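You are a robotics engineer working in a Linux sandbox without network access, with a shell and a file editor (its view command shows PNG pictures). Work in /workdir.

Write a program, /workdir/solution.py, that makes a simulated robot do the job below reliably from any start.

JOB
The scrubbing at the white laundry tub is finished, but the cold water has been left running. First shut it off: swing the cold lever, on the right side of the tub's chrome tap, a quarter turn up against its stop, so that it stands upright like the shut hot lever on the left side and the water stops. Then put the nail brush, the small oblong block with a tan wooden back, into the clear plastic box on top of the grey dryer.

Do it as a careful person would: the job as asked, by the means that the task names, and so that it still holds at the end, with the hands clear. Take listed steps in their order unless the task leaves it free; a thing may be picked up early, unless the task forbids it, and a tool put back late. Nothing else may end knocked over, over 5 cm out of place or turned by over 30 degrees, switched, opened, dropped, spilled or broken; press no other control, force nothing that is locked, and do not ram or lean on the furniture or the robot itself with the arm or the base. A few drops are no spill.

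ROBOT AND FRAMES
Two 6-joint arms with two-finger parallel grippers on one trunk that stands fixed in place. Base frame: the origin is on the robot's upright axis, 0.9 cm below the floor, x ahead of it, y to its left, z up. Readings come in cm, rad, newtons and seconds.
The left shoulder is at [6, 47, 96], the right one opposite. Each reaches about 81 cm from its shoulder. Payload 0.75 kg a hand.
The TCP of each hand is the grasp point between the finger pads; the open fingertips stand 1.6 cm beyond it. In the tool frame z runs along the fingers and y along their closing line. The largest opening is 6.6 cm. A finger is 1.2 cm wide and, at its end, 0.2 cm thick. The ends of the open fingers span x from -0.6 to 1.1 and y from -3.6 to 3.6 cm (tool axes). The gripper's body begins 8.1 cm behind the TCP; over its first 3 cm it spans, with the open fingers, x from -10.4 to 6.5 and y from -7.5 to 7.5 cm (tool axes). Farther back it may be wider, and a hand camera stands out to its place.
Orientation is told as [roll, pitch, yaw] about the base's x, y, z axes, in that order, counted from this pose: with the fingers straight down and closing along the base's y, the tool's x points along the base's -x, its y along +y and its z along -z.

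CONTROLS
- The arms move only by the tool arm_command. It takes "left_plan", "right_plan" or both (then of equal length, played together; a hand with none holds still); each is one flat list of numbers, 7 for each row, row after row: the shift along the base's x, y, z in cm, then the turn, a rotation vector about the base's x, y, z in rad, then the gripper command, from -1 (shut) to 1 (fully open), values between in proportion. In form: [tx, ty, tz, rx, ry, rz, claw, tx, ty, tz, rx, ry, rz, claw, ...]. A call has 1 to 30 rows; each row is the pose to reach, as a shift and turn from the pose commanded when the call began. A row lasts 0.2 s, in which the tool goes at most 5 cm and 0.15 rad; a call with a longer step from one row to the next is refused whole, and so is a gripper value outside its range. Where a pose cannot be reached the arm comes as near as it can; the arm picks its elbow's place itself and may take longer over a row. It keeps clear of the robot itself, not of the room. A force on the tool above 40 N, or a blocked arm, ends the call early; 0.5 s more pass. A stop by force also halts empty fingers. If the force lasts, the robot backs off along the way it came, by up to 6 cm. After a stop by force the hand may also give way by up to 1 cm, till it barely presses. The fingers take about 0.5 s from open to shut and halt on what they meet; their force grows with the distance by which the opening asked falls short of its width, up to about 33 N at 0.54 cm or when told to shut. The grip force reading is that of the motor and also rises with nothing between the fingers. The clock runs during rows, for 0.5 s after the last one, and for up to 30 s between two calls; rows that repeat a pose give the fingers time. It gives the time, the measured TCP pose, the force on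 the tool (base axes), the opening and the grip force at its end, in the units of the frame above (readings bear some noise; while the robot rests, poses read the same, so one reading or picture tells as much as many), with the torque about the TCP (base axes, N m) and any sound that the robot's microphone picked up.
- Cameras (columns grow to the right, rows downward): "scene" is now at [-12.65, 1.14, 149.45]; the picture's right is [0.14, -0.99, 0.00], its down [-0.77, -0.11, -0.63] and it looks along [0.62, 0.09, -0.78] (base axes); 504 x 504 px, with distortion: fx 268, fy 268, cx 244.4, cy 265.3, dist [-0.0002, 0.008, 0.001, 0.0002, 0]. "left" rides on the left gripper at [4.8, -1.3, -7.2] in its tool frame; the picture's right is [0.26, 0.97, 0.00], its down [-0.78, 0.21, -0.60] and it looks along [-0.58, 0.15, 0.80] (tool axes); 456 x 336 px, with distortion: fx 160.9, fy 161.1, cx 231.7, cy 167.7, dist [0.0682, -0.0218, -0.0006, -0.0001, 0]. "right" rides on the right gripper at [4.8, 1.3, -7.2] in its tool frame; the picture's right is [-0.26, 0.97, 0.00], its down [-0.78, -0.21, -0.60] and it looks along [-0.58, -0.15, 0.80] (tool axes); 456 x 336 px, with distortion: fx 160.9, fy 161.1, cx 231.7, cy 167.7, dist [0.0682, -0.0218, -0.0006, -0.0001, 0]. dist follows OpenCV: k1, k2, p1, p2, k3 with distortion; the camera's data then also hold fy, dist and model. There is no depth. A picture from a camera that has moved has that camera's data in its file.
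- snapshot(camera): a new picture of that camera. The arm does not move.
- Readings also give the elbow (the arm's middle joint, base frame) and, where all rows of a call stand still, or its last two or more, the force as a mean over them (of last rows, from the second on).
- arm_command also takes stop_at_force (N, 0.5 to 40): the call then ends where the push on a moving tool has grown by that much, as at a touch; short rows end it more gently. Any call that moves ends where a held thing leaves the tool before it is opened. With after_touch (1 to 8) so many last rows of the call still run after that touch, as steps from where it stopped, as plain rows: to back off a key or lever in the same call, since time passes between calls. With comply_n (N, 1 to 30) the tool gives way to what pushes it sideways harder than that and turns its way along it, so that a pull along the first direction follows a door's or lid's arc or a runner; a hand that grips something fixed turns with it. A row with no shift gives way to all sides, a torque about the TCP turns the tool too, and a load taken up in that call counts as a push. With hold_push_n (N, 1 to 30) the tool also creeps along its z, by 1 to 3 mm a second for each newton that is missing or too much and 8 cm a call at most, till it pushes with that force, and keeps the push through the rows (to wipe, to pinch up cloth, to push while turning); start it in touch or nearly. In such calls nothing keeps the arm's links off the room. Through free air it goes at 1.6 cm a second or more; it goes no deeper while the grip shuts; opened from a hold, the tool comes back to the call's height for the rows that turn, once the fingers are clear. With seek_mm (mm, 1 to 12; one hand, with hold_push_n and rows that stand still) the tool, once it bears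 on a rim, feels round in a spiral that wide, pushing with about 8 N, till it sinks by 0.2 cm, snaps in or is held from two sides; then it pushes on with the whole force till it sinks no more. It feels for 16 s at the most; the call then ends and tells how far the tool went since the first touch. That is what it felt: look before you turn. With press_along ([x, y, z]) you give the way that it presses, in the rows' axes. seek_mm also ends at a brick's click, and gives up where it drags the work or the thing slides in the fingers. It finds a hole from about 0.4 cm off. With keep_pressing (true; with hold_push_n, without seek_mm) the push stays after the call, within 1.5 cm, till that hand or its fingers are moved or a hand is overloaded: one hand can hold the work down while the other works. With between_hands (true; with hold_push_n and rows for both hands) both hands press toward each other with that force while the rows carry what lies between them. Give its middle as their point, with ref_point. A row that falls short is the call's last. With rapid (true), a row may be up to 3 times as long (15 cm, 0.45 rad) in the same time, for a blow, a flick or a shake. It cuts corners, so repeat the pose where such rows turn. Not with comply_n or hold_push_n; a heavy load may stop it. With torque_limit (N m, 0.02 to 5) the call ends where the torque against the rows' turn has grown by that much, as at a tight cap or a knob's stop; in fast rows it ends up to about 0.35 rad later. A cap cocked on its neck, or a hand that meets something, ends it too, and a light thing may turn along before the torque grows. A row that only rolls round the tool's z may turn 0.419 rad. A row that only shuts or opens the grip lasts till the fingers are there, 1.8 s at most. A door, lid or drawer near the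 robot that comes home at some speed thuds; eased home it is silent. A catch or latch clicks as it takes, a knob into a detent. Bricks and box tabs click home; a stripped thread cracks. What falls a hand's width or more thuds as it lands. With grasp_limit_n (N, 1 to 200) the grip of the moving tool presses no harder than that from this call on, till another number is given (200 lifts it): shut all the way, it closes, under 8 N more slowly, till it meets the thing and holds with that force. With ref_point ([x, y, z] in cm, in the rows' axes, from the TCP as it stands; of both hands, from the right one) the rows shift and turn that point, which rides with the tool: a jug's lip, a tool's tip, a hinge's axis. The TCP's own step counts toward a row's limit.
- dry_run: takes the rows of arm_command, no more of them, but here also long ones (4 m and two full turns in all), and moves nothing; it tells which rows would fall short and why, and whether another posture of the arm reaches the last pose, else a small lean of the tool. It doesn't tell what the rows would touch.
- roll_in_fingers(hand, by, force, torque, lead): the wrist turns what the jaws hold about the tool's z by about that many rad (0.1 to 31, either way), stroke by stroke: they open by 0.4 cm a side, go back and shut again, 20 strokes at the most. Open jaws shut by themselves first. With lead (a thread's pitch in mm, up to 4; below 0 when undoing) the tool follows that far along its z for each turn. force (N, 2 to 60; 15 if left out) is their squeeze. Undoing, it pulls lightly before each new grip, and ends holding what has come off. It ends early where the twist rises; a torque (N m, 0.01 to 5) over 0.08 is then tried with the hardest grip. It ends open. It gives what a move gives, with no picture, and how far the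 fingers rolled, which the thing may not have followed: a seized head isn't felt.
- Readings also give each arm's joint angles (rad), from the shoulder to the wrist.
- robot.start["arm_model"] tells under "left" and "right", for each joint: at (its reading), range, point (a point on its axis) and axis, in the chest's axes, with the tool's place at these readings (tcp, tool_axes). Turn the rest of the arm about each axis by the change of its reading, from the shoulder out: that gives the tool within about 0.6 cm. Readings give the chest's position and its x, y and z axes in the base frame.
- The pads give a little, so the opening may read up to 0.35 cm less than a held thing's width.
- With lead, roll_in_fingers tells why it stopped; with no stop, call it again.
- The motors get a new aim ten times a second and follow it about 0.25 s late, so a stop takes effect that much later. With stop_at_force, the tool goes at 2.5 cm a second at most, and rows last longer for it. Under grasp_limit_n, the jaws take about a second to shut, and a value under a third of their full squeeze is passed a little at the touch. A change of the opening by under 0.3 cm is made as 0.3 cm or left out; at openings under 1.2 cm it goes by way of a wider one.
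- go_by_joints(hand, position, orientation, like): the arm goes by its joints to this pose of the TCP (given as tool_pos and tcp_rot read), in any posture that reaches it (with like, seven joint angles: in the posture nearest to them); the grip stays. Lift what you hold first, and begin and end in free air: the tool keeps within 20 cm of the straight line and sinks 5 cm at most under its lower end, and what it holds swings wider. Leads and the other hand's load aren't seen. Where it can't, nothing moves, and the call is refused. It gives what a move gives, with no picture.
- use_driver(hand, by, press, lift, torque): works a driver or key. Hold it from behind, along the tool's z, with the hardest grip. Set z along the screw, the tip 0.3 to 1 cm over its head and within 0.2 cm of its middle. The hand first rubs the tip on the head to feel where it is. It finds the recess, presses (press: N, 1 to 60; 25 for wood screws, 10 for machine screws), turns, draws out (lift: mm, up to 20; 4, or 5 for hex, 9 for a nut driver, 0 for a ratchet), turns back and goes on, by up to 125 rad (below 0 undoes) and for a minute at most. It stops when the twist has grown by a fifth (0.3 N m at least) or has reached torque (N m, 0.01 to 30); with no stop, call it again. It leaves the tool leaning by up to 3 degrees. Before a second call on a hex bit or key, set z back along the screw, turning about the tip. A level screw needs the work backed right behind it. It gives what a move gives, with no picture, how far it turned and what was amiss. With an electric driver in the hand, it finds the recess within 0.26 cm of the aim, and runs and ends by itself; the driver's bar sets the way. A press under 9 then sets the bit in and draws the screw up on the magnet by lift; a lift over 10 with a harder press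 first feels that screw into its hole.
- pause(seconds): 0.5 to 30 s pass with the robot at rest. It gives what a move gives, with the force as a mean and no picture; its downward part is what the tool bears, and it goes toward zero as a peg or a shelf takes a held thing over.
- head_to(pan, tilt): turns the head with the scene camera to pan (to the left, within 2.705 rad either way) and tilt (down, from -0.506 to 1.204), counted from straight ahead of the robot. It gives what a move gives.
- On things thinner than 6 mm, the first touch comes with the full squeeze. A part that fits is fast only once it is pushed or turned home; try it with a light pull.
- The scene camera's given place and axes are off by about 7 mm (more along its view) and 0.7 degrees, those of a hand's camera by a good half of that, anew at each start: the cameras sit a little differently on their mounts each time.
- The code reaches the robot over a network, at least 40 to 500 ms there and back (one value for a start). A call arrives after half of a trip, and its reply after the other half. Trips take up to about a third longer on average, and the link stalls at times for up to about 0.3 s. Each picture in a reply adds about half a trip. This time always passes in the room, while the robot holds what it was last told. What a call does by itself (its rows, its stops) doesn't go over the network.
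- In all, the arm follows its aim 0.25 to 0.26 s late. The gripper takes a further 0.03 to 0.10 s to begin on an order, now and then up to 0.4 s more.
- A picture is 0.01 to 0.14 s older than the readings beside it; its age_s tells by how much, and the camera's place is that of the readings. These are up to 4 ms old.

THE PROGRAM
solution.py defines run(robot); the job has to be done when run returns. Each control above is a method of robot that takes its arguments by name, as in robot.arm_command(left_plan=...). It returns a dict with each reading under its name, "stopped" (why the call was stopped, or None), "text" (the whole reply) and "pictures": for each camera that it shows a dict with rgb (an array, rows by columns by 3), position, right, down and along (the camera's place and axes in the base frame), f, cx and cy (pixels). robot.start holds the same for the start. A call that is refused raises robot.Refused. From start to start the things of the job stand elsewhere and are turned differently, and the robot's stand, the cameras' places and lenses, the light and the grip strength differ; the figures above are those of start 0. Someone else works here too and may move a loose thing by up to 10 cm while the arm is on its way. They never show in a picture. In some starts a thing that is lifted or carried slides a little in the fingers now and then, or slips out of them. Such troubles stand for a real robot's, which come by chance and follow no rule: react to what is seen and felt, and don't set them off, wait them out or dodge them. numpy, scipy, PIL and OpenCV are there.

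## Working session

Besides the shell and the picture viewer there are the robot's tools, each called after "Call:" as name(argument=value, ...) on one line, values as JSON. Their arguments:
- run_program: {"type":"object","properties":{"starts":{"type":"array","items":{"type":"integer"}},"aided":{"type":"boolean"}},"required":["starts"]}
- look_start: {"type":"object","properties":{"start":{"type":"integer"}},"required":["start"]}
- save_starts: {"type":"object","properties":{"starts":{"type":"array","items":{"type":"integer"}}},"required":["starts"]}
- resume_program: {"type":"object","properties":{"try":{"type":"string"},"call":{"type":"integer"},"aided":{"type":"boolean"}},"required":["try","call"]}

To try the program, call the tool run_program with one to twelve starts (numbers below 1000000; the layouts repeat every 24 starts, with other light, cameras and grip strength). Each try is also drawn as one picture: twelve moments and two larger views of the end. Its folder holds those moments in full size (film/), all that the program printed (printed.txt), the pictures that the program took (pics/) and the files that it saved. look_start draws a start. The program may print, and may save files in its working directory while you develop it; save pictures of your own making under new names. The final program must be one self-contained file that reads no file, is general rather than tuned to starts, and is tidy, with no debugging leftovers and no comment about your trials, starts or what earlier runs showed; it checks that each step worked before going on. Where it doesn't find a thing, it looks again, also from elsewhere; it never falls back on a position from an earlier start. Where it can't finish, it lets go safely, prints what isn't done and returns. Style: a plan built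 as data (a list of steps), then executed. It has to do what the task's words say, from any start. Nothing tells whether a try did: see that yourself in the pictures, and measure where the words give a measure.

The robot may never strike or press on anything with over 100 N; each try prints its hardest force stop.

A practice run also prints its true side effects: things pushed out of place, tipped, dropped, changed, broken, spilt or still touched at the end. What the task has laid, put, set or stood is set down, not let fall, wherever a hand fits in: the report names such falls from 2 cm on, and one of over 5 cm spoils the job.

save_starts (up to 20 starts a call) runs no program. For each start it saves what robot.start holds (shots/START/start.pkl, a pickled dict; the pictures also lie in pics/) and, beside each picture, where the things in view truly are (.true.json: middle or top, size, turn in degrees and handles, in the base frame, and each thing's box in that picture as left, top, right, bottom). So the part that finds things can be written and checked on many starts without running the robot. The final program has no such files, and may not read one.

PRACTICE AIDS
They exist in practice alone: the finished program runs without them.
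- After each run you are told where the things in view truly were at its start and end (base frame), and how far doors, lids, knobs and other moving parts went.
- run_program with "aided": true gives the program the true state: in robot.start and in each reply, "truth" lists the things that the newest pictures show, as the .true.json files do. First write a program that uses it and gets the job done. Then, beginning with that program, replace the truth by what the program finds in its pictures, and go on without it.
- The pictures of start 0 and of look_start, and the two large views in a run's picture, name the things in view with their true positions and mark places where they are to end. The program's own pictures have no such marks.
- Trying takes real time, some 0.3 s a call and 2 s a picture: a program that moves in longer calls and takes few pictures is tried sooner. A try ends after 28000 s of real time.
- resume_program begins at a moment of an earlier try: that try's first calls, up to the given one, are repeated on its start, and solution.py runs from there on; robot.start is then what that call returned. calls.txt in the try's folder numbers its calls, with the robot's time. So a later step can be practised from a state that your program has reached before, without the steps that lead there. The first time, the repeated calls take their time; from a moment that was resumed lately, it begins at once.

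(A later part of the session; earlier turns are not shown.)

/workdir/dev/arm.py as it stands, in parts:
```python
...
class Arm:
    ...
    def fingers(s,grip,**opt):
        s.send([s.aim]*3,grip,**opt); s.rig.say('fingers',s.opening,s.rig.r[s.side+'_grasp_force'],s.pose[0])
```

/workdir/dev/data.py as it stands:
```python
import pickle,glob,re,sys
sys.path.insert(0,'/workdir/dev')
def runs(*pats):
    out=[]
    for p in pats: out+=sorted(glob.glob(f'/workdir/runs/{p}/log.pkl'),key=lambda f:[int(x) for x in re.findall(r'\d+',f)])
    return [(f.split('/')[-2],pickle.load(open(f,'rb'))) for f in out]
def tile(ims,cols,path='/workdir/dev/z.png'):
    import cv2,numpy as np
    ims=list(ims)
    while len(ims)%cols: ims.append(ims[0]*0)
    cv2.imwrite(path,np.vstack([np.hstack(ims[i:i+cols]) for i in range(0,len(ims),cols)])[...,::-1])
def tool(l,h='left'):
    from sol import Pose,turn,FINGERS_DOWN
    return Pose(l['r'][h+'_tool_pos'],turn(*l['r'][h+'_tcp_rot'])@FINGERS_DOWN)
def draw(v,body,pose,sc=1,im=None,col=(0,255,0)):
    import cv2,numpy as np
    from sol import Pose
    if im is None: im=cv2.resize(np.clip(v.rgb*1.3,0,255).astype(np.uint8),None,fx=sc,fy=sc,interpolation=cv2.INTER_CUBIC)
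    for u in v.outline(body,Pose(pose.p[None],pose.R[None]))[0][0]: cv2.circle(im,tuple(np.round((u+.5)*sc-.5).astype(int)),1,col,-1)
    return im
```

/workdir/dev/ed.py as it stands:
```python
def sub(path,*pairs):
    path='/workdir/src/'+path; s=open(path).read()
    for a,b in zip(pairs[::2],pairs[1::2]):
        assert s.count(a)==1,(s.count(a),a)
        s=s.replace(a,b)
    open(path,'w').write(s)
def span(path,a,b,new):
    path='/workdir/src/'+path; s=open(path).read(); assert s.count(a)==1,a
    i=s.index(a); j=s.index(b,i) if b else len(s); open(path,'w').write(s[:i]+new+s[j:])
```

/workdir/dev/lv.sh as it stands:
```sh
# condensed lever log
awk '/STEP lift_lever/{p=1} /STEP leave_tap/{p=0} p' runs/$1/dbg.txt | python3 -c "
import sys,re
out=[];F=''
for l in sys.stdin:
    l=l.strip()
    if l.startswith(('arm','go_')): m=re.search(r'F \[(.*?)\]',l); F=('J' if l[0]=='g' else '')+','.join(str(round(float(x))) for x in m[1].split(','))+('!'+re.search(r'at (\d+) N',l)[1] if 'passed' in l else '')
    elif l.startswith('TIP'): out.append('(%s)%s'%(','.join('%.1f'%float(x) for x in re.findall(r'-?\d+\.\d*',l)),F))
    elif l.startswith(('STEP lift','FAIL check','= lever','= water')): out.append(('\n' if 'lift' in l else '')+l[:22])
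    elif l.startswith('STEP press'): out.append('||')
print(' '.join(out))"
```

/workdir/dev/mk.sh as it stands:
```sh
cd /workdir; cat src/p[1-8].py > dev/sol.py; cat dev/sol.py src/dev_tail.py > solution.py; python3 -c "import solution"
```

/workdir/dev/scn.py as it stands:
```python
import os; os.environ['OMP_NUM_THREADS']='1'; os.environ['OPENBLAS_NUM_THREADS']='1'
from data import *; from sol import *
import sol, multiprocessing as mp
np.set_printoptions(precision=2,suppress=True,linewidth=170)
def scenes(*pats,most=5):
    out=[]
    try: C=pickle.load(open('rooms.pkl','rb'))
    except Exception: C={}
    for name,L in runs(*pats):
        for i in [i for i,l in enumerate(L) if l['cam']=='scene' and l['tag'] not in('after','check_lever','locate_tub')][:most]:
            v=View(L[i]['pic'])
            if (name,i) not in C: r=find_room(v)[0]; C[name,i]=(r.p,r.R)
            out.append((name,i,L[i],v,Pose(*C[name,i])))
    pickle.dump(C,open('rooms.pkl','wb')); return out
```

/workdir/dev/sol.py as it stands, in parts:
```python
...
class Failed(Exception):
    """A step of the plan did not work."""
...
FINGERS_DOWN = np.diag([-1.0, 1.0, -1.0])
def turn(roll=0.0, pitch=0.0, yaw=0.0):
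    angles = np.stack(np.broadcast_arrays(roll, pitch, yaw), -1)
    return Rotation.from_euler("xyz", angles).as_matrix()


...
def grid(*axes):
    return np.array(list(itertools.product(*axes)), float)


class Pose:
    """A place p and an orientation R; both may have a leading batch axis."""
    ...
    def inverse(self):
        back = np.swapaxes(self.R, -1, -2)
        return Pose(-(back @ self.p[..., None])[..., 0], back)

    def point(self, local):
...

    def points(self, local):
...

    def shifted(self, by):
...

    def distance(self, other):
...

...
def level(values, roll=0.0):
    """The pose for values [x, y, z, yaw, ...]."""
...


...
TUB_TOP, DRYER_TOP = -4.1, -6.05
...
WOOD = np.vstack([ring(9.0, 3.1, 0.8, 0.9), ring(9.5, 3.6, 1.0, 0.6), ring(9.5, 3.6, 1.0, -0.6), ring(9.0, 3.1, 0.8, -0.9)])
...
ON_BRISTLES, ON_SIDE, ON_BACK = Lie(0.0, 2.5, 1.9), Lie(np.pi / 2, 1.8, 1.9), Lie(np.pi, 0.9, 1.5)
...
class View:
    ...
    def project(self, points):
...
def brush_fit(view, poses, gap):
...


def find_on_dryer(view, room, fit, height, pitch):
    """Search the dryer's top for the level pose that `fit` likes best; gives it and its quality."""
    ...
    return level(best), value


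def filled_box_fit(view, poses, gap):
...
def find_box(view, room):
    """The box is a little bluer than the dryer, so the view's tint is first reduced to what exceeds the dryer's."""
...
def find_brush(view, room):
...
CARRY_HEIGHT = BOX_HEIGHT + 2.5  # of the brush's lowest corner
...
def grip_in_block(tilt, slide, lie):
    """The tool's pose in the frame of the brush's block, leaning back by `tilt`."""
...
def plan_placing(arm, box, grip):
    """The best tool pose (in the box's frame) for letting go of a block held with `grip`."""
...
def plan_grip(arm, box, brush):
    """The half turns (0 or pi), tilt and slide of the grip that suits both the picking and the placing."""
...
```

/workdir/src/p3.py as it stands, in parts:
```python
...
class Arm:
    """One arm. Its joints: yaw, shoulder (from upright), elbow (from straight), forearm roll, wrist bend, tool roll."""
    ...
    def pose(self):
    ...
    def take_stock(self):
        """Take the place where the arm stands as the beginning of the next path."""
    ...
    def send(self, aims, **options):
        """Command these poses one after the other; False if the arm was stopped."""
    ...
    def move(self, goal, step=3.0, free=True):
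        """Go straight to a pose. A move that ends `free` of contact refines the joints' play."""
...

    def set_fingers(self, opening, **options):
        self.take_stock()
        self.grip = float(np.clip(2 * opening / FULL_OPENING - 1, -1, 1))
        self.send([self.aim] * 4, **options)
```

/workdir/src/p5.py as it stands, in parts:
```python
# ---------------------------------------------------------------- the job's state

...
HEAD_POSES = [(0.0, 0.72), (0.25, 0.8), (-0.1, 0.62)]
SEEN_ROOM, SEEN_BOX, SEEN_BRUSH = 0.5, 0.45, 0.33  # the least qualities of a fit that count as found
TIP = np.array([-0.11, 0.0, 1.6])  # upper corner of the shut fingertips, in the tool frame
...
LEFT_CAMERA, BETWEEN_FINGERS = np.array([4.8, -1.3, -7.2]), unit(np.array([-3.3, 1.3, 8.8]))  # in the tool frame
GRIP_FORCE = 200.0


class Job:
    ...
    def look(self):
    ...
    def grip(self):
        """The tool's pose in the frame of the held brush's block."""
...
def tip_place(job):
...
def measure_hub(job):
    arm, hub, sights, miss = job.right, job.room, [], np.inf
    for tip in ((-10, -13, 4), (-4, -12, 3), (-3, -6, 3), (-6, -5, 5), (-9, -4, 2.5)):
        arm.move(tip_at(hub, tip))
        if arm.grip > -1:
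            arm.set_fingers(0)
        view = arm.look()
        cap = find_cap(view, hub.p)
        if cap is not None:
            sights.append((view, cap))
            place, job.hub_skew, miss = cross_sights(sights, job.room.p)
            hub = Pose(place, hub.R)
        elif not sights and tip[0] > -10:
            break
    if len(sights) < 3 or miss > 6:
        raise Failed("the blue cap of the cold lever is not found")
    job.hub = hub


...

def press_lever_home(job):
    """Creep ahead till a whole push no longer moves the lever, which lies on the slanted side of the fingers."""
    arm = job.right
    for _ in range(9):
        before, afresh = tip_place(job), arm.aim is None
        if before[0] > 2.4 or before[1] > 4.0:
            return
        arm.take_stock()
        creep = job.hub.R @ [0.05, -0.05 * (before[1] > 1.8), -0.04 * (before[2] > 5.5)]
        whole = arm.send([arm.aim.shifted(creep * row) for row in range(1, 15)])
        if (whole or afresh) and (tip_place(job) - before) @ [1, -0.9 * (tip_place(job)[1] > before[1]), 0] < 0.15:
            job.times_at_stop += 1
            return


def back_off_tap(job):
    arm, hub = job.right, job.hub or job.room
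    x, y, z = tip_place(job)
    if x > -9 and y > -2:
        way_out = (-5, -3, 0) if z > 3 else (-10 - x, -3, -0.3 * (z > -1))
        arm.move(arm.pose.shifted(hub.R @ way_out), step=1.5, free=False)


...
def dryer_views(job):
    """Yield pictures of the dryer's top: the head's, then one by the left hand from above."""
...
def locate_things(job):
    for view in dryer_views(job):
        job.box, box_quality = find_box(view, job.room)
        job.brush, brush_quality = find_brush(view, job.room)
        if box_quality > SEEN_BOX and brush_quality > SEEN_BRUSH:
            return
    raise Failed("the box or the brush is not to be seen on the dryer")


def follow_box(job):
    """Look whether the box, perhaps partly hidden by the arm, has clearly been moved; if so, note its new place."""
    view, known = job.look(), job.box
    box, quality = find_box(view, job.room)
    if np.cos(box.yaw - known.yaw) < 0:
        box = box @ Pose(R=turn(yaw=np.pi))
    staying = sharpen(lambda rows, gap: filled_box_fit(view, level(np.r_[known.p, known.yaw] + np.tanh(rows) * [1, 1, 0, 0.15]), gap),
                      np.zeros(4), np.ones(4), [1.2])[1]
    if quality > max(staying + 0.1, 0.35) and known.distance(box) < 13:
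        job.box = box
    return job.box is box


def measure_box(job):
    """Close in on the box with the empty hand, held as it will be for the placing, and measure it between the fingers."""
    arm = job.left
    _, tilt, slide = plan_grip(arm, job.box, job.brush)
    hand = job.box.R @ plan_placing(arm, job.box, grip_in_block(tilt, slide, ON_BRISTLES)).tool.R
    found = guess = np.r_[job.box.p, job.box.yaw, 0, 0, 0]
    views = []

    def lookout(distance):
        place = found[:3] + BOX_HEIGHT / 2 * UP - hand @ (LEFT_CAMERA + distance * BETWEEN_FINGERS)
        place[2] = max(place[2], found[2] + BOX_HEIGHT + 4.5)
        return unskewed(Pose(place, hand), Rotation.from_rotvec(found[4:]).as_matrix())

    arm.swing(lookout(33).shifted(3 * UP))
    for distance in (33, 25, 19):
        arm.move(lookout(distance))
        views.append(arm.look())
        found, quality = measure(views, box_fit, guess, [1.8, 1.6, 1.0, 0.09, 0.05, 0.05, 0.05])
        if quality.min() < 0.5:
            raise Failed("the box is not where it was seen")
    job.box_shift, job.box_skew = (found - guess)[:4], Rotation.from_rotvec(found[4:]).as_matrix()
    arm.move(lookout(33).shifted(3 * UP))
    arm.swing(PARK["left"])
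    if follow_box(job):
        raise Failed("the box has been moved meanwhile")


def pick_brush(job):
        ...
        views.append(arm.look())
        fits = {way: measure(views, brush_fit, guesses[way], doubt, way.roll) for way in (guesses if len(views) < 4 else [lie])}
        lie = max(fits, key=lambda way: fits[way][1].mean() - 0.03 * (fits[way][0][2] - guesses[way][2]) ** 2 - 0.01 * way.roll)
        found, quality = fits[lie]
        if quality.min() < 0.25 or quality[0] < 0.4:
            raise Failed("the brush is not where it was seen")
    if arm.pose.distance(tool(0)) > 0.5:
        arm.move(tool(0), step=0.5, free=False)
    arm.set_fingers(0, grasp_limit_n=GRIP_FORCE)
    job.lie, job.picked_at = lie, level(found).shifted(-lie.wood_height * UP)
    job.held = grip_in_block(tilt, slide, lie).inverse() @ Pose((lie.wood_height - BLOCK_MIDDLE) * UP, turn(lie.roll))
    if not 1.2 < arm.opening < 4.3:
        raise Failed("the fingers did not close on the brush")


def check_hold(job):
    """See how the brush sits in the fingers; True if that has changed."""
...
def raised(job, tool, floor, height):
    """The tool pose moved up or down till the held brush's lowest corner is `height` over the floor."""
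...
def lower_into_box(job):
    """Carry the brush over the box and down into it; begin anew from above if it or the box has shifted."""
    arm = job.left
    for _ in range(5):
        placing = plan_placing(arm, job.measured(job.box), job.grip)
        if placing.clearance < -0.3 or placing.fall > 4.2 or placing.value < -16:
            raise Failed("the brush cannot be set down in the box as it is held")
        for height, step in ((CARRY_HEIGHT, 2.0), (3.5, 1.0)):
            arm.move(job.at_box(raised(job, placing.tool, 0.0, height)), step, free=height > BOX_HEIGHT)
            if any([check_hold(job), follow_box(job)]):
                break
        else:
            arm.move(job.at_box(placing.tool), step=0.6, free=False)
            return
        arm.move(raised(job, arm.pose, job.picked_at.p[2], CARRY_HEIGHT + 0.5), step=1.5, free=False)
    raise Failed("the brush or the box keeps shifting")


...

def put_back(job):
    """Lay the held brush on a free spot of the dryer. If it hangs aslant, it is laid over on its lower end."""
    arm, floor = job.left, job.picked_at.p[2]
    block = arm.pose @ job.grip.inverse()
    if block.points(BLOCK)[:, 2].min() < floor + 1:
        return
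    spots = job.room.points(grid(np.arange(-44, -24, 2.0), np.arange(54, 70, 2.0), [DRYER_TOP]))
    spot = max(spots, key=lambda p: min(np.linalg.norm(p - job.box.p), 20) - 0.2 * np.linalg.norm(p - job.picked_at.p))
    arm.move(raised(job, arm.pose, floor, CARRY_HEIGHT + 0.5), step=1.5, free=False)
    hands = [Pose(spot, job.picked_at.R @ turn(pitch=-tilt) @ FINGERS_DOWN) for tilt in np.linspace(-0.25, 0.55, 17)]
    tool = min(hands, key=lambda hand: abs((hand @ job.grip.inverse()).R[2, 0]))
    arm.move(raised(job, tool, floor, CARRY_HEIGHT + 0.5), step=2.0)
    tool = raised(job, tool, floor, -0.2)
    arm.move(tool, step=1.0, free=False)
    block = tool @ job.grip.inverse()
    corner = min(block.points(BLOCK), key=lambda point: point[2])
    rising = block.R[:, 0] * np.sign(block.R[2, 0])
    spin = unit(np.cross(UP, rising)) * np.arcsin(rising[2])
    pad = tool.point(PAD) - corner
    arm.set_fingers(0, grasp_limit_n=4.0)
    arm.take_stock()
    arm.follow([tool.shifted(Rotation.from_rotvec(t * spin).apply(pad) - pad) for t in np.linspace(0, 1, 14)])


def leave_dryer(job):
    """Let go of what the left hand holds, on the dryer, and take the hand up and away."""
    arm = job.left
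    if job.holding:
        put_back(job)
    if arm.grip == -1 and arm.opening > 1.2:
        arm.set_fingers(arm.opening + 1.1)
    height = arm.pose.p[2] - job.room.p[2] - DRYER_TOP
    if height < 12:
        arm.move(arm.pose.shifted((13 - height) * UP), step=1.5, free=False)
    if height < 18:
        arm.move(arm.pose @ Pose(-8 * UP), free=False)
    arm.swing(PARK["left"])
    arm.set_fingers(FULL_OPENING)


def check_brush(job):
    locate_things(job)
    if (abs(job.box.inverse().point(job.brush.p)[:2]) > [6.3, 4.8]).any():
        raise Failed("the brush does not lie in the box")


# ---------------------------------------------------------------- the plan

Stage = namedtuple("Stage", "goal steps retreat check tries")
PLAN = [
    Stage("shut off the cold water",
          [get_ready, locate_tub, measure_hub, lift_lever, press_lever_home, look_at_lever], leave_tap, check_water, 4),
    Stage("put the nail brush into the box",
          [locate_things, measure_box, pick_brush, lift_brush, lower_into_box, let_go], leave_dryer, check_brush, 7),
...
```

```bash
cd /workdir/dev && cat > z.py <<'E'
from scn import *
S=[s for s in scenes('017_start49','015_start34',most=99) if s[2]['tag']=='locate_things']
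seen=set(); ims=[]
for name,i,l,v,room in S:
    t=l['truth']['nail brush']; key=(name,tuple(t['centre']))
    if key in seen or (t['tilt']==0 and any(k[0]==name for k in seen)): continue
    seen.add(key)
    b,q=find_brush(v,room)
    b2,q2=find_on_dryer(v,room,lambda v,P,g: brush_fit(v,P,g)-(np.linalg.norm(P.p[:,:2]-t['centre'][:2],axis=1)<9),2.5,1.5)
    print(name,i,t['tilt'],'%.2f %.2f'%(q,q2),b.p-t['centre'],round(np.degrees(b.yaw)-t['yaw']),b2.p)
    u=(v.project(np.array(t['centre']))*4).astype(int); ims.append(draw(v,WOOD,b2,4,draw(v,WOOD,b,4),(255,0,0))[u[1]-120:u[1]+120,u[0]-240:u[0]+100])
tile(ims,4)
E
time python3 z.py
```

```text
017_start49 10 0 0.63 0.21 [-0.68 -0.31  0.93] -1 [61.14 33.23 87.33]
017_start49 33 180 0.52 0.21 [-2.29 -0.83  0.94] -2 [61.04 33.09 87.34]
017_start49 43 180 0.50 0.21 [-2.16 -0.78  0.94] -1 [60.99 33.27 87.34]
017_start49 53 180 0.50 0.21 [-2.27 -0.68  0.93] -3 [61.05 33.2  87.33]
017_start49 68 180 0.29 0.21 [-1.89 -0.61  0.54] -181 [60.98 33.13 87.34]
015_start34 10 0 0.63 0.20 [1.8  0.73 1.19] 0 [60.07 32.08 87.99]
015_start34 45 90 0.51 0.20 [2.76 0.85 1.05] -3 [60.12 32.16 87.95]
015_start34 55 90 0.49 0.20 [2.62 0.76 1.08] -2 [60.14 32.26 87.98]
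015_start34 65 90 0.50 0.21 [2.72 0.78 1.06] -2 [59.85 32.05 87.96]
real	0m38.974s
user	0m37.030s
sys	0m0.869s
```

View /workdir/dev/z.png

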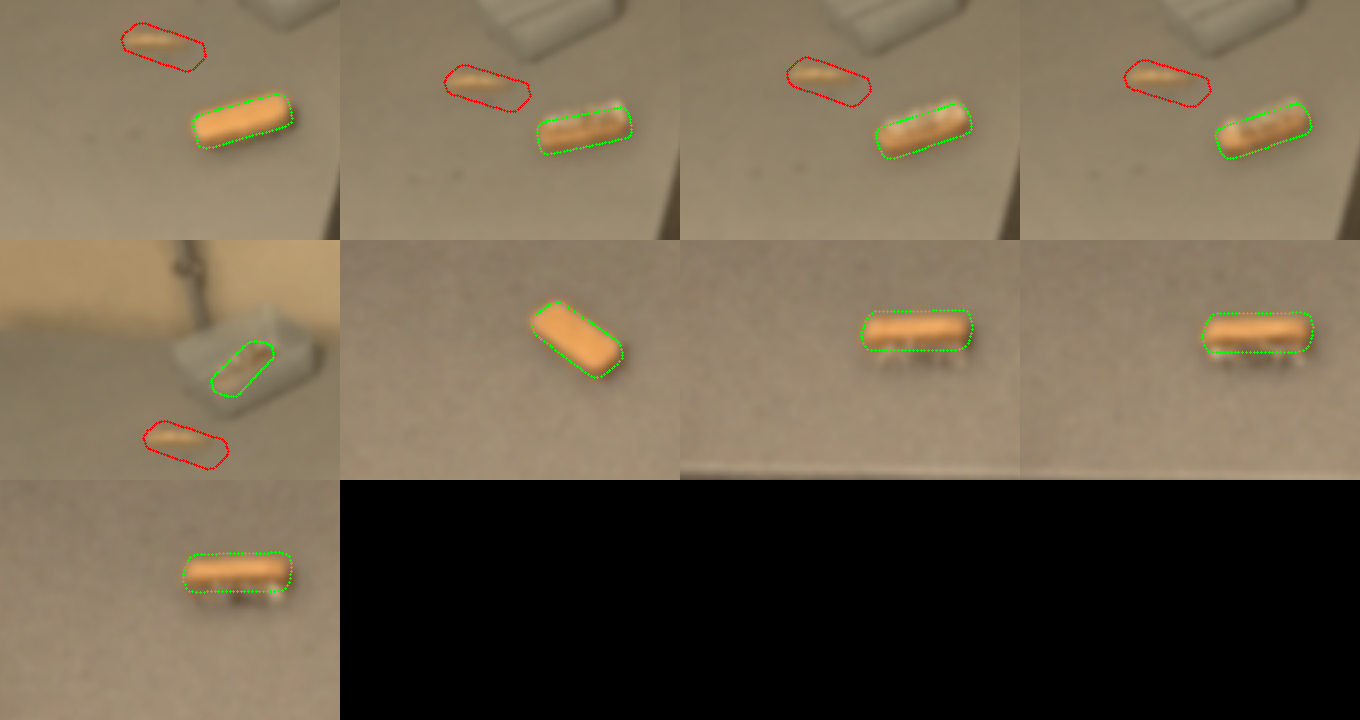

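```bash
cd /workdir/dev && cat > z.py <<'E'
from ed import *
span('p5.py','def press_lever_home','def back_off_tap','''def press_lever_home(job):
    """Creep ahead till a whole push no longer moves the lever, which lies on the slanted side of the fingers."""
    arm = job.right
    for _ in range(10):
        before, afresh = tip_place(job), arm.aim is None
        if before[0] > 2.4 or before[1] > 4.0:
            return
        arm.take_stock()
        creep = job.hub.R @ [0.04, -0.03 * (before[1] > 1.8), -0.04 * (before[2] > 5.5)]
        limit = {} if afresh else {"stop_at_force": 9.0}  # from rest, the joints' friction alone would pass it
        whole = arm.send([arm.aim.shifted(creep * row) for row in range(1, 19)], **limit)
        ahead, aside, _ = tip_place(job) - before
        if (whole or afresh) and ahead - 0.9 * max(aside, 0) < 0.15:
            job.times_at_stop += 1
            return


''')
span('p5.py','def follow_box','def measure_box','''def follow_box(job, view):
    """Whether the box, perhaps partly hidden, has clearly been moved; if so, note its new place."""
    known = job.box
    box, quality = find_box(view, job.room)
    nearby = np.r_[known.p, known.yaw] + grid(np.linspace(-1, 1, 9), np.linspace(-1, 1, 9), [0], np.linspace(-0.15, 0.15, 7))
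    moved = quality > max(filled_box_fit(view, level(nearby), 1.2).max() + 0.1, 0.35) and known.distance(box) < 13
    if moved:
        job.box = box if np.cos(box.yaw - known.yaw) > 0 else box @ Pose(R=turn(yaw=np.pi))
    return moved


''')
span('p5.py','def check_brush','# ------','''def check_brush(job):
    for view in dryer_views(job) if job.box else ():
        follow_box(job, view)
        brush, quality = find_brush(view, job.room)
        inside = (abs(job.box.inverse().point(brush.p)[:2]) < [6.3, 4.8]).all()
        if inside and quality > SEEN_THROUGH_BOX:
            return
        if quality > SEEN_BRUSH:
            break
    raise Failed("the brush is not seen in the box")


''')
span('p5.py','def put_back','def leave_dryer','''def put_back(job):
    """Lower the held brush onto a free spot of the dryer, as level as the hand can hold it."""
    arm, floor = job.left, job.picked_at.p[2]
    if arm.pose.p[2] < raised(job, arm.pose, floor, 1.0).p[2]:
        return
    spots = job.room.points(grid(np.arange(-44, -24, 2.0), np.arange(54, 70, 2.0), [DRYER_TOP]))
    spot = max(spots, key=lambda p: min(np.linalg.norm(p - job.box.p), 20) - 0.2 * np.linalg.norm(p - job.picked_at.p))
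    hands = [Pose(spot, job.picked_at.R @ turn(pitch=-tilt) @ FINGERS_DOWN) for tilt in np.linspace(-0.25, 0.55, 17)]
    tool = min(hands, key=lambda hand: abs((hand @ job.grip.inverse()).R[2, 0]))
    arm.move(raised(job, arm.pose, floor, CARRY_HEIGHT + 0.5), step=1.5, free=False)
    arm.move(raised(job, tool, floor, CARRY_HEIGHT + 0.5), step=2.0)
    arm.move(raised(job, tool, floor, -0.2), step=1.0, free=False)


''')
sub('p5.py','    if follow_box(job):','    if follow_box(job, job.look()):','check_hold(job), follow_box(job)]','check_hold(job), follow_box(job, job.look())]',
'SEEN_ROOM, SEEN_BOX, SEEN_BRUSH = 0.5, 0.45, 0.33','SEEN_ROOM, SEEN_BOX, SEEN_BRUSH, SEEN_THROUGH_BOX = 0.5, 0.45, 0.33, 0.23',
'GRIP_FORCE = 200.0\n','','arm.set_fingers(0, grasp_limit_n=GRIP_FORCE)','arm.set_fingers(0)',
'''        job.box, box_quality = find_box(view, job.room)
        job.brush, brush_quality = find_brush(view, job.room)
        if box_quality > SEEN_BOX and brush_quality > SEEN_BRUSH:
''','''        (box, box_quality), (brush, brush_quality) = find_box(view, job.room), find_brush(view, job.room)
        if box_quality > SEEN_BOX and brush_quality > SEEN_BRUSH:
            job.box, job.brush = box, brush
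''',
'''    back_off_tap(job)
    if tip_place(job)[0] > -14:
        job.right.move''','''    if job.room and tip_place(job)[0] > -14:
        back_off_tap(job)
        job.right.move''')
sub('p3.py','def set_fingers(self, opening, **options):','def set_fingers(self, opening):','self.send([self.aim] * 4, **options)','self.send([self.aim] * 4)')
E
python3 z.py && sh mk.sh; cat > z.py <<'E'
from scn import *
arm=Arm(None,'left')
def f(a):
    d,yaw=a; box=level(np.array([6+d*np.cos(-.42),47+d*np.sin(-.42),85,np.radians(yaw)-.42])); br=level(np.array([45,25,87.5,0]))
    e,t,s=plan_grip(arm,box,br); p=plan_placing(arm,box,grip_in_block(t,s,ON_BRISTLES))
    return '%d %d: t%.2f s%.1f v%.1f c%.2f f%.1f'%(d,yaw,t,s,p.value,p.clearance,p.fall)
with mp.Pool() as P: R=P.map(f,[(d,y) for d in (72,74,76,78) for y in (0,30,60,90)])
for i in range(0,16,4): print(' | '.join(R[i:i+4]))
E
python3 z.py
```

```text
72 0: t0.50 s0.0 v-2.8 c0.25 f1.2 | 72 30: t0.50 s0.0 v-3.8 c0.09 f1.4 | 72 60: t0.00 s0.0 v-6.9 c0.18 f2.8 | 72 90: t0.50 s-0.8 v-5.7 c0.51 f3.1
74 0: t0.50 s0.0 v-3.8 c0.10 f1.6 | 74 30: t0.35 s0.0 v-5.5 c0.02 f2.2 | 74 60: t0.00 s0.0 v-8.0 c0.06 f3.0 | 74 90: t0.50 s-0.8 v-6.1 c0.31 f3.0
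76 0: t0.35 s0.0 v-5.3 c0.11 f2.3 | 76 30: t0.00 s0.0 v-7.3 c0.06 f3.0 | 76 60: t0.00 s0.0 v-9.4 c-0.13 f3.1 | 76 90: t0.50 s-0.8 v-6.9 c0.09 f3.1
78 0: t0.00 s0.0 v-7.7 c0.03 f3.1 | 78 30: t0.00 s0.0 v-9.3 c-0.04 f3.5 | 78 60: t0.00 s0.0 v-10.6 c-0.06 f3.7 | 78 90: t0.50 s-0.8 v-8.0 c0.07 f3.3
```

Call:
run_program(starts=[56,57,59,50,52,54,58,73,79,71], aided=true)

```text
start 56: the program ran to its end; ended at 220 s after 94 calls; force stops 0; side effects: none; picture: runs/020_start56/film.png
truly, at the start (base frame, cm): cold tap middle [76.2, -33.3, 90.5], turned to 85.0 degrees (shut 0.0, open 85.0); nail brush middle [32.6, 16.7, 86.0], turned 75.0 degrees; food tub middle [55.0, 17.1, 87.3], turned 136.0 degrees; tumble dryer start button middle [27.5, 17.2, 75.4], slid to -0.0 (shut 0.0, open 0.2); tap spout middle [71.0, -26.4, 112.3], turned to 0.0 degrees (shut 0.0, open 60.0); clothes peg middle [44.0, 36.3, 84.8], turned -95.0 degrees
truly, at the end (base frame, cm): cold tap middle [78.2, -33.5, 92.4], turned to -0.0 degrees (shut 0.0, open 85.0); nail brush middle [56.2, 16.3, 86.4], turned 44.0 degrees; food tub middle [55.1, 17.0, 87.3], turned 136.0 degrees; tap spout middle [71.0, -26.4, 112.3], turned to 0.0 degrees (shut 0.0, open 60.0); tumble dryer water tank middle [38.9, 60.7, 76.2], slid to 0.0 (shut 0.0, open 20.0); tumble dryer program dial middle [29.0, 43.2, 77.0], turned to 0.0 degrees (shut 0.0, open 315.0)
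truly, parts that move: cold tap turns from 0 (shut) to 85 (open) degrees: 85 at the start, -0 to 85 on the way, -0 at the end; tumble dryer start button slides from 0 (shut) to 2 (open) mm: -0 at the start, -0 to -0 on the way, -0 at the end; tap spout turns from 0 (shut) to 60 (open) degrees: 0 at the start, 0 to 0 on the way, 0 at the end; tumble dryer water tank slides from 0 (shut) to 200 (open) mm: 0 at the start, 0 to 0 on the way, 0 at the end; tumble dryer program dial turns from 0 (shut) to 315 (open) degrees: 0 at the start, 0 to 0 on the way, 0 at the end; hot tap turns from 0 (shut) to 85 (open) degrees: 0 at the start, 0 to 0 on the way, 0 at the end
Done: the cold water is off and the nail brush lies in the box.

start 57: the program ran to its end; ended at 155 s after 85 calls; force stops 0; side effects: none; picture: runs/020_start57/film.png
truly, at the start (base frame, cm): cold tap middle [74.9, -29.6, 90.5], turned to 85.0 degrees (shut 0.0, open 85.0); nail brush middle [33.3, 25.1, 86.0], turned 95.0 degrees; food tub middle [54.1, 22.5, 87.3], turned 25.0 degrees
truly, at the end (base frame, cm): cold tap middle [76.9, -29.7, 92.3], turned to -0.0 degrees (shut 0.0, open 85.0); nail brush middle [54.4, 22.6, 86.4], turned 115.0 degrees; food tub middle [54.2, 22.5, 87.3], turned 25.0 degrees; tumble dryer water tank middle [32.8, 62.3, 76.1], slid to 0.0 (shut 0.0, open 20.0); clothes peg middle [44.0, 48.7, 84.7], turned -92.0 degrees; tumble dryer program dial middle [23.8, 44.3, 76.9], turned to 0.0 degrees (shut 0.0, open 315.0); tap spout middle [69.4, -23.0, 112.3], turned to 0.0 degrees (shut 0.0, open 60.0)
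truly, parts that move: cold tap turns from 0 (shut) to 85 (open) degrees: 85 at the start, -0 to 85 on the way, -0 at the end; tumble dryer water tank slides from 0 (shut) to 200 (open) mm: 0 at the start, 0 to 0 on the way, 0 at the end; tumble dryer program dial turns from 0 (shut) to 315 (open) degrees: 0 at the start, 0 to 0 on the way, 0 at the end; tap spout turns from 0 (shut) to 60 (open) degrees: 0 at the start, 0 to 0 on the way, 0 at the end; hot tap turns from 0 (shut) to 85 (open) degrees: 0 at the start, 0 to 0 on the way, 0 at the end
Done: the cold water is off and the nail brush lies in the box.

start 59: the program ran to its end; ended at 265 s after 150 calls; force stops 0; side effects: none; picture: runs/020_start59/film.png
truly, at the start (base frame, cm): cold tap middle [75.5, -27.7, 91.6], turned to 85.0 degrees (shut 0.0, open 85.0); nail brush middle [28.8, 27.7, 87.1], turned -74.0 degrees; food tub middle [50.0, 25.2, 88.4], turned 32.0 degrees; clothes peg middle [39.9, 40.4, 85.8], turned -93.0 degrees
truly, at the end (base frame, cm): cold tap middle [77.5, -27.8, 93.5], turned to -0.0 degrees (shut 0.0, open 85.0); nail brush middle [49.8, 25.4, 87.5], turned -57.0 degrees; food tub middle [50.0, 25.2, 88.4], turned 32.0 degrees; tumble dryer water tank middle [34.2, 64.5, 77.2], slid to 0.0 (shut 0.0, open 20.0); tumble dryer program dial middle [25.0, 46.6, 78.0], turned to 0.0 degrees (shut 0.0, open 315.0); clothes peg middle [39.9, 40.4, 85.8], turned -93.0 degrees; tap spout middle [70.0, -21.1, 113.4], turned to 0.0 degrees (shut 0.0, open 60.0)
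truly, parts that move: cold tap turns from 0 (shut) to 85 (open) degrees: 85 at the start, -0 to 85 on the way, -0 at the end; tumble dryer water tank slides from 0 (shut) to 200 (open) mm: 0 at the start, 0 to 0 on the way, 0 at the end; tumble dryer program dial turns from 0 (shut) to 315 (open) degrees: 0 at the start, 0 to 0 on the way, 0 at the end; tap spout turns from 0 (shut) to 60 (open) degrees: 0 at the start, 0 to 0 on the way, 0 at the end; hot tap turns from 0 (shut) to 85 (open) degrees: 0 at the start, 0 to 0 on the way, 0 at the end
lift_brush: stopped in row 5 (left hand): the held thing left the tool; the commanded pose is now the measured one
check_brush: the brush is not seen in the box
pick_brush: the brush is not where it was seen
check_brush: the brush is not seen in the box
Done: the cold water is off and the nail brush lies in the box.

start 50: the program ran to its end; ended at 257 s after 102 calls; force stops 1, the hardest at 64 N; side effects: none; picture: runs/020_start50/film.png
truly, at the start (base frame, cm): cold tap middle [79.7, -44.3, 91.9], turned to 85.0 degrees (shut 0.0, open 85.0); nail brush middle [30.4, 16.2, 87.4], turned 160.0 degrees; food tub middle [45.1, 4.8, 88.7], turned -173.0 degrees; clothes peg middle [44.7, 26.0, 86.1], turned -89.0 degrees; tumble dryer program dial middle [24.7, 26.7, 78.3], turned to 0.0 degrees (shut 0.0, open 315.0)
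truly, at the end (base frame, cm): cold tap middle [81.7, -44.3, 93.8], turned to -0.0 degrees (shut 0.0, open 85.0); nail brush middle [45.5, 5.1, 87.8], turned 98.0 degrees; food tub middle [45.1, 4.8, 88.7], turned -173.0 degrees; tap spout middle [73.8, -38.0, 113.7], turned to 0.0 degrees (shut 0.0, open 60.0); tumble dryer water tank middle [32.7, 45.2, 77.5], slid to 0.0 (shut 0.0, open 20.0); washing machine program dial middle [25.7, 91.8, 78.3], turned to 0.0 degrees (shut 0.0, open 315.0)
truly, parts that move: cold tap turns from 0 (shut) to 85 (open) degrees: 85 at the start, -0 to 85 on the way, -0 at the end; tumble dryer program dial turns from 0 (shut) to 315 (open) degrees: 0 at the start, 0 to 0 on the way, 0 at the end; tumble dryer water tank slides from 0 (shut) to 200 (open) mm: 0 at the start, 0 to 0 on the way, 0 at the end; washing machine program dial turns from 0 (shut) to 315 (open) degrees: 0 at the start, 0 to 0 on the way, 0 at the end; tap spout turns from 0 (shut) to 60 (open) degrees: 0 at the start, 0 to 0 on the way, 0 at the end; hot tap turns from 0 (shut) to 85 (open) degrees: 0 at the start, 0 to 0 on the way, 0 at the end; tumble dryer power button slides from 0 (shut) to 2 (open) mm: -0 at the start, -0 to -0 on the way, -0 at the end; tumble dryer start button slides from 0 (shut) to 2 (open) mm: -0 at the start, -0 to -0 on the way, -0 at the end
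Done: the cold water is off and the nail brush lies in the box.

start 52: the program ran to its end; ended at 248 s after 103 calls; force stops 0; side effects: none; picture: runs/020_start52/film.png
truly, at the start (base frame, cm): cold tap middle [74.1, -21.7, 92.2], turned to 85.0 degrees (shut 0.0, open 85.0); nail brush middle [40.0, 42.2, 87.6], turned 37.0 degrees; food tub middle [68.5, 26.0, 88.9], turned 18.0 degrees; tumble dryer start button middle [21.0, 24.2, 77.0], slid to -0.0 (shut 0.0, open 0.2)
truly, at the end (base frame, cm): cold tap middle [76.1, -21.7, 94.0], turned to -0.0 degrees (shut 0.0, open 85.0); nail brush middle [64.7, 30.6, 88.0], turned -71.0 degrees; food tub middle [64.1, 30.3, 88.9], turned 20.0 degrees; tumble dryer water tank middle [28.5, 68.5, 77.8], slid to 0.0 (shut 0.0, open 20.0); tumble dryer program dial middle [20.2, 50.2, 78.6], turned to 0.0 degrees (shut 0.0, open 315.0)
truly, parts that move: cold tap turns from 0 (shut) to 85 (open) degrees: 85 at the start, -0 to 85 on the way, -0 at the end; tumble dryer start button slides from 0 (shut) to 2 (open) mm: -0 at the start, -0 to -0 on the way, -0 at the end; tumble dryer water tank slides from 0 (shut) to 200 (open) mm: 0 at the start, 0 to 0 on the way, 0 at the end; tumble dryer program dial turns from 0 (shut) to 315 (open) degrees: 0 at the start, 0 to 0 on the way, 0 at the end; tap spout turns from 0 (shut) to 60 (open) degrees: 0 at the start, 0 to 0 on the way, 0 at the end; hot tap turns from 0 (shut) to 85 (open) degrees: 0 at the start, 0 to 0 on the way, 0 at the end; tumble dryer power button slides from 0 (shut) to 2 (open) mm: -0 at the start, -0 to -0 on the way, -0 at the end
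measure_box: the box is not where it was seen
check_brush: the brush is not seen in the box
Done: the cold water is off and the nail brush lies in the box.

start 54: the program ran to its end; ended at 234 s after 97 calls; force stops 2, the hardest at 67 N; side effects: none; picture: runs/020_start54/film.png
truly, at the start (base frame, cm): cold tap middle [79.0, -34.1, 90.8], turned to 85.0 degrees (shut 0.0, open 85.0); nail brush middle [45.5, 18.5, 86.3], turned 165.0 degrees; food tub middle [67.3, 16.6, 87.6], turned -105.0 degrees; tap spout middle [73.2, -27.7, 112.6], turned to 0.0 degrees (shut 0.0, open 60.0); clothes peg middle [52.1, 32.2, 85.1], turned -90.0 degrees; tumble dryer program dial middle [24.8, 37.5, 77.3], turned to 0.0 degrees (shut 0.0, open 315.0)
truly, at the end (base frame, cm): cold tap middle [81.1, -34.1, 92.7], turned to -0.0 degrees (shut 0.0, open 85.0); nail brush middle [67.3, 16.8, 86.7], turned 153.0 degrees; food tub middle [67.3, 16.8, 87.6], turned -105.0 degrees; tumble dryer water tank middle [33.0, 55.9, 76.5], slid to 0.0 (shut 0.0, open 20.0); tap spout middle [73.2, -27.7, 112.6], turned to -0.0 degrees (shut 0.0, open 60.0)
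truly, parts that move: cold tap turns from 0 (shut) to 85 (open) degrees: 85 at the start, -0 to 85 on the way, -0 at the end; tap spout turns from 0 (shut) to 60 (open) degrees: 0 at the start, 0 to 0 on the way, -0 at the end; tumble dryer program dial turns from 0 (shut) to 315 (open) degrees: 0 at the start, 0 to 0 on the way, 0 at the end; tumble dryer water tank slides from 0 (shut) to 200 (open) mm: 0 at the start, 0 to 0 on the way, 0 at the end; hot tap turns from 0 (shut) to 85 (open) degrees: 0 at the start, 0 to 0 on the way, 0 at the end
Done: the cold water is off and the nail brush lies in the box.

start 58: the program ran to its end; ended at 411 s after 185 calls; force stops 1, the hardest at 60 N; side effects: none; picture: runs/020_start58/film.png
truly, at the start (base frame, cm): cold tap middle [76.2, -33.7, 90.7], turned to 85.0 degrees (shut 0.0, open 85.0); nail brush middle [38.8, 22.3, 86.2], turned 52.0 degrees; food tub middle [70.1, 16.3, 87.5], turned -175.0 degrees; tumble dryer start button middle [24.1, 13.3, 75.5], slid to -0.0 (shut 0.0, open 0.2); tap spout middle [70.6, -27.2, 112.5], turned to 0.0 degrees (shut 0.0, open 60.0)
truly, at the end (base frame, cm): cold tap middle [78.3, -33.7, 92.5], turned to -0.0 degrees (shut 0.0, open 85.0); nail brush middle [70.0, 17.7, 86.7], turned -48.0 degrees; food tub middle [70.2, 16.2, 87.5], turned -174.0 degrees; tumble dryer water tank middle [32.4, 57.4, 76.3], slid to 0.0 (shut 0.0, open 20.0); tap spout middle [70.6, -27.2, 112.5], turned to -0.0 degrees (shut 0.0, open 60.0); tumble dryer program dial middle [23.8, 39.3, 77.1], turned to 0.0 degrees (shut 0.0, open 315.0)
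truly, parts that move: cold tap turns from 0 (shut) to 85 (open) degrees: 85 at the start, -0 to 85 on the way, -0 at the end; tumble dryer start button slides from 0 (shut) to 2 (open) mm: -0 at the start, -0 to -0 on the way, -0 at the end; tap spout turns from 0 (shut) to 60 (open) degrees: 0 at the start, 0 to 0 on the way, -0 at the end; tumble dryer water tank slides from 0 (shut) to 200 (open) mm: 0 at the start, 0 to 0 on the way, 0 at the end; tumble dryer program dial turns from 0 (shut) to 315 (open) degrees: 0 at the start, 0 to 0 on the way, 0 at the end; hot tap turns from 0 (shut) to 85 (open) degrees: 0 at the start, 0 to 0 on the way, 0 at the end; tumble dryer power button slides from 0 (shut) to 2 (open) mm: -0 at the start, -0 to -0 on the way, -0 at the end
lift_brush: stopped in row 5 (left hand): the held thing left the tool; the commanded pose is now the measured one
check_brush: the brush is not seen in the box
pick_brush: the brush is not where it was seen
check_brush: the brush is not seen in the box
lift_brush: stopped in row 8 (left hand): the held thing left the tool; the commanded pose is now the measured one
check_brush: the brush is not seen in the box
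Done: the cold water is off and the nail brush lies in the box.

start 73: the program ran to its end; ended at 205 s after 93 calls; force stops 0; side effects: none; picture: runs/020_start73/film.png
truly, at the start (base frame, cm): cold tap middle [75.2, -32.0, 90.3], turned to 85.0 degrees (shut 0.0, open 85.0); nail brush middle [50.5, 22.6, 85.8], turned 113.0 degrees; food tub middle [74.8, 20.2, 87.1], turned -136.0 degrees
truly, at the end (base frame, cm): cold tap middle [77.3, -32.2, 92.2], turned to -0.0 degrees (shut 0.0, open 85.0); nail brush middle [75.6, 21.2, 86.2], turned 143.0 degrees; food tub middle [74.8, 20.2, 87.1], turned -136.0 degrees; tumble dryer water tank middle [38.2, 62.0, 75.9], slid to 0.0 (shut 0.0, open 20.0); tumble dryer program dial middle [28.3, 44.5, 76.8], turned to 0.0 degrees (shut 0.0, open 315.0); tap spout middle [70.1, -25.2, 112.1], turned to 0.0 degrees (shut 0.0, open 60.0)
truly, parts that move: cold tap turns from 0 (shut) to 85 (open) degrees: 85 at the start, -0 to 85 on the way, -0 at the end; tumble dryer water tank slides from 0 (shut) to 200 (open) mm: 0 at the start, 0 to 0 on the way, 0 at the end; tumble dryer program dial turns from 0 (shut) to 315 (open) degrees: 0 at the start, 0 to 0 on the way, 0 at the end; tap spout turns from 0 (shut) to 60 (open) degrees: 0 at the start, 0 to 0 on the way, 0 at the end; hot tap turns from 0 (shut) to 85 (open) degrees: 0 at the start, 0 to 0 on the way, 0 at the end
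Done: the cold water is off and the nail brush lies in the box.

start 79: the program ran to its end; ended at 219 s after 98 calls; force stops 4, the hardest at 61 N; side effects: none; picture: runs/020_start79/film.png
truly, at the start (base frame, cm): cold tap middle [74.4, -35.6, 91.1], turned to 85.0 degrees (shut 0.0, open 85.0); nail brush middle [38.5, 13.7, 86.6], turned 144.0 degrees; food tub middle [67.0, 13.6, 87.9], turned 119.0 degrees
truly, at the end (base frame, cm): cold tap middle [76.4, -35.8, 92.9], turned to -0.0 degrees (shut 0.0, open 85.0); nail brush middle [66.5, 14.3, 87.0], turned 176.0 degrees; food tub middle [65.9, 14.6, 87.9], turned 113.0 degrees; tap spout middle [69.4, -28.7, 112.9], turned to 0.0 degrees (shut 0.0, open 60.0); tumble dryer water tank middle [38.7, 58.9, 76.7], slid to 0.0 (shut 0.0, open 20.0); tumble dryer program dial middle [28.5, 41.6, 77.5], turned to 0.0 degrees (shut 0.0, open 315.0)
truly, parts that move: cold tap turns from 0 (shut) to 85 (open) degrees: 85 at the start, -0 to 85 on the way, -0 at the end; tumble dryer water tank slides from 0 (shut) to 200 (open) mm: 0 at the start, 0 to 0 on the way, 0 at the end; tumble dryer program dial turns from 0 (shut) to 315 (open) degrees: 0 at the start, 0 to 0 on the way, 0 at the end; tap spout turns from 0 (shut) to 60 (open) degrees: 0 at the start, 0 to 0 on the way, 0 at the end; hot tap turns from 0 (shut) to 85 (open) degrees: 0 at the start, 0 to 0 on the way, 0 at the end
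Done: the cold water is off and the nail brush lies in the box.

start 71: the program ran to its end; ended at 191 s after 91 calls; force stops 1, the hardest at 61 N; side effects: none; picture: runs/020_start71/film.png
truly, at the start (base frame, cm): cold tap middle [78.0, -32.8, 91.3], turned to 85.0 degrees (shut 0.0, open 85.0); nail brush middle [46.7, 25.9, 86.8], turned -164.0 degrees; food tub middle [75.0, 22.2, 88.1], turned 78.0 degrees
truly, at the end (base frame, cm): cold tap middle [80.0, -33.0, 93.2], turned to -0.0 degrees (shut 0.0, open 85.0); nail brush middle [75.3, 21.2, 87.2], turned 162.0 degrees; food tub middle [75.0, 22.1, 88.1], turned 78.0 degrees; tumble dryer water tank middle [41.6, 61.5, 77.0], slid to 0.0 (shut 0.0, open 20.0); tumble dryer program dial middle [31.5, 44.1, 77.8], turned to 0.0 degrees (shut 0.0, open 315.0); tap spout middle [72.9, -25.9, 113.1], turned to -0.0 degrees (shut 0.0, open 60.0)
truly, parts that move: cold tap turns from 0 (shut) to 85 (open) degrees: 85 at the start, -0 to 85 on the way, -0 at the end; tumble dryer water tank slides from 0 (shut) to 200 (open) mm: 0 at the start, 0 to 0 on the way, 0 at the end; tumble dryer program dial turns from 0 (shut) to 315 (open) degrees: 0 at the start, 0 to 0 on the way, 0 at the end; tap spout turns from 0 (shut) to 60 (open) degrees: 0 at the start, 0 to 0 on the way, -0 at the end; hot tap turns from 0 (shut) to 85 (open) degrees: 0 at the start, 0 to 0 on the way, 0 at the end
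Done: the cold water is off and the nail brush lies in the box.
```

```bash
cd /workdir && python3 dev/mg.py '020_*'; for s in 50 54 73; do sh dev/lv.sh 020_start$s | sed 's/.*||//'; done
```

```text
start50 lean[.04] box.66 brush.66 hb[1.06,.95,.98] inh[.74,.74,.75] place[[.63,.17]]
start52 lean[.03] box.68 brush.61 hb[1.02,1.0,.24,.89,.9,.89] inh[.69,.71,.72] place[[.45,.3]] fol['check']
start54 lean[.05] box.52 brush.64 hb[1.17,1.02,.83] inh[.59,.57,.59] place[[.34,.54]] stops['leave_d']
start56 lean[.04] box.5 brush.63 hb[.92,.73,.63] inh[.71,.72,.74] place[[.8,.19]]
start57 lean[-.02] box.7 brush.64 hb[.89,.87,.87] inh[.73,.74,.76] place[[.86,.17]]
start58 lean[.04] box.5 brush.43 hb[1.07,.96,.85,1.08,1.0,.92,1.09,1.01,.93,1.1,.99,.98] inh[.61,.62,.59,.63] place[[.06,2.15]] stops['lift_br','lift_br']
start59 lean[.08] box.68 brush.64 hb[.83,.87,.85,.91,.86,.84,.87,.7,.86] inh[.75,.75,.77] place[[.77,.11]] stops['lift_br']
start71 lean[.07] box.43 brush.63 hb[1.08,1.04,.68] inh[.61,.59,.6] place[[.01,1.88]]
start73 lean[-.01] box.58 brush.64 hb[1.16,1.03,1.0] inh[.69,.69,.63,.67] place[[.25,1.68]]
start79 lean[.08] box.37 brush.65 hb[1.14,1.08,.96] inh[.66,.64,.65] place[[.1,1.57]] stops['leave_d','leave_d','leave_d']

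 (-0.4,1.5,5.1)-27,0,4 (0.3,1.6,5.3)-24,-1,5 (1.0,1.7,5.3)-30,0,6 (1.2,1.9,5.3)2,0,1 (1.2,1.9,5.3)J1,-1,0 (1.5,2.6,5.8)-1,-1,3!64 = lever_lean 0.04

 (-0.5,1.8,5.2)-30,-3,6 (0.1,1.9,5.3)-26,-1,6 (0.7,2.0,5.5)4,0,0 (0.7,2.0,5.5)J2,0,2 (0.8,2.9,5.9)6,1,3!67 = lever_lean 0.05

 (-0.9,2.2,5.4)-24,-1,5 (-0.5,2.2,5.5)-25,2,6 (0.1,2.2,5.6)-26,2,4 (0.6,2.3,5.6)1,0,1 (0.6,2.3,5.6)J5,1,-1 (0.8,2.6,5.8)-28,-2,7 = lever_lean -0.01
```

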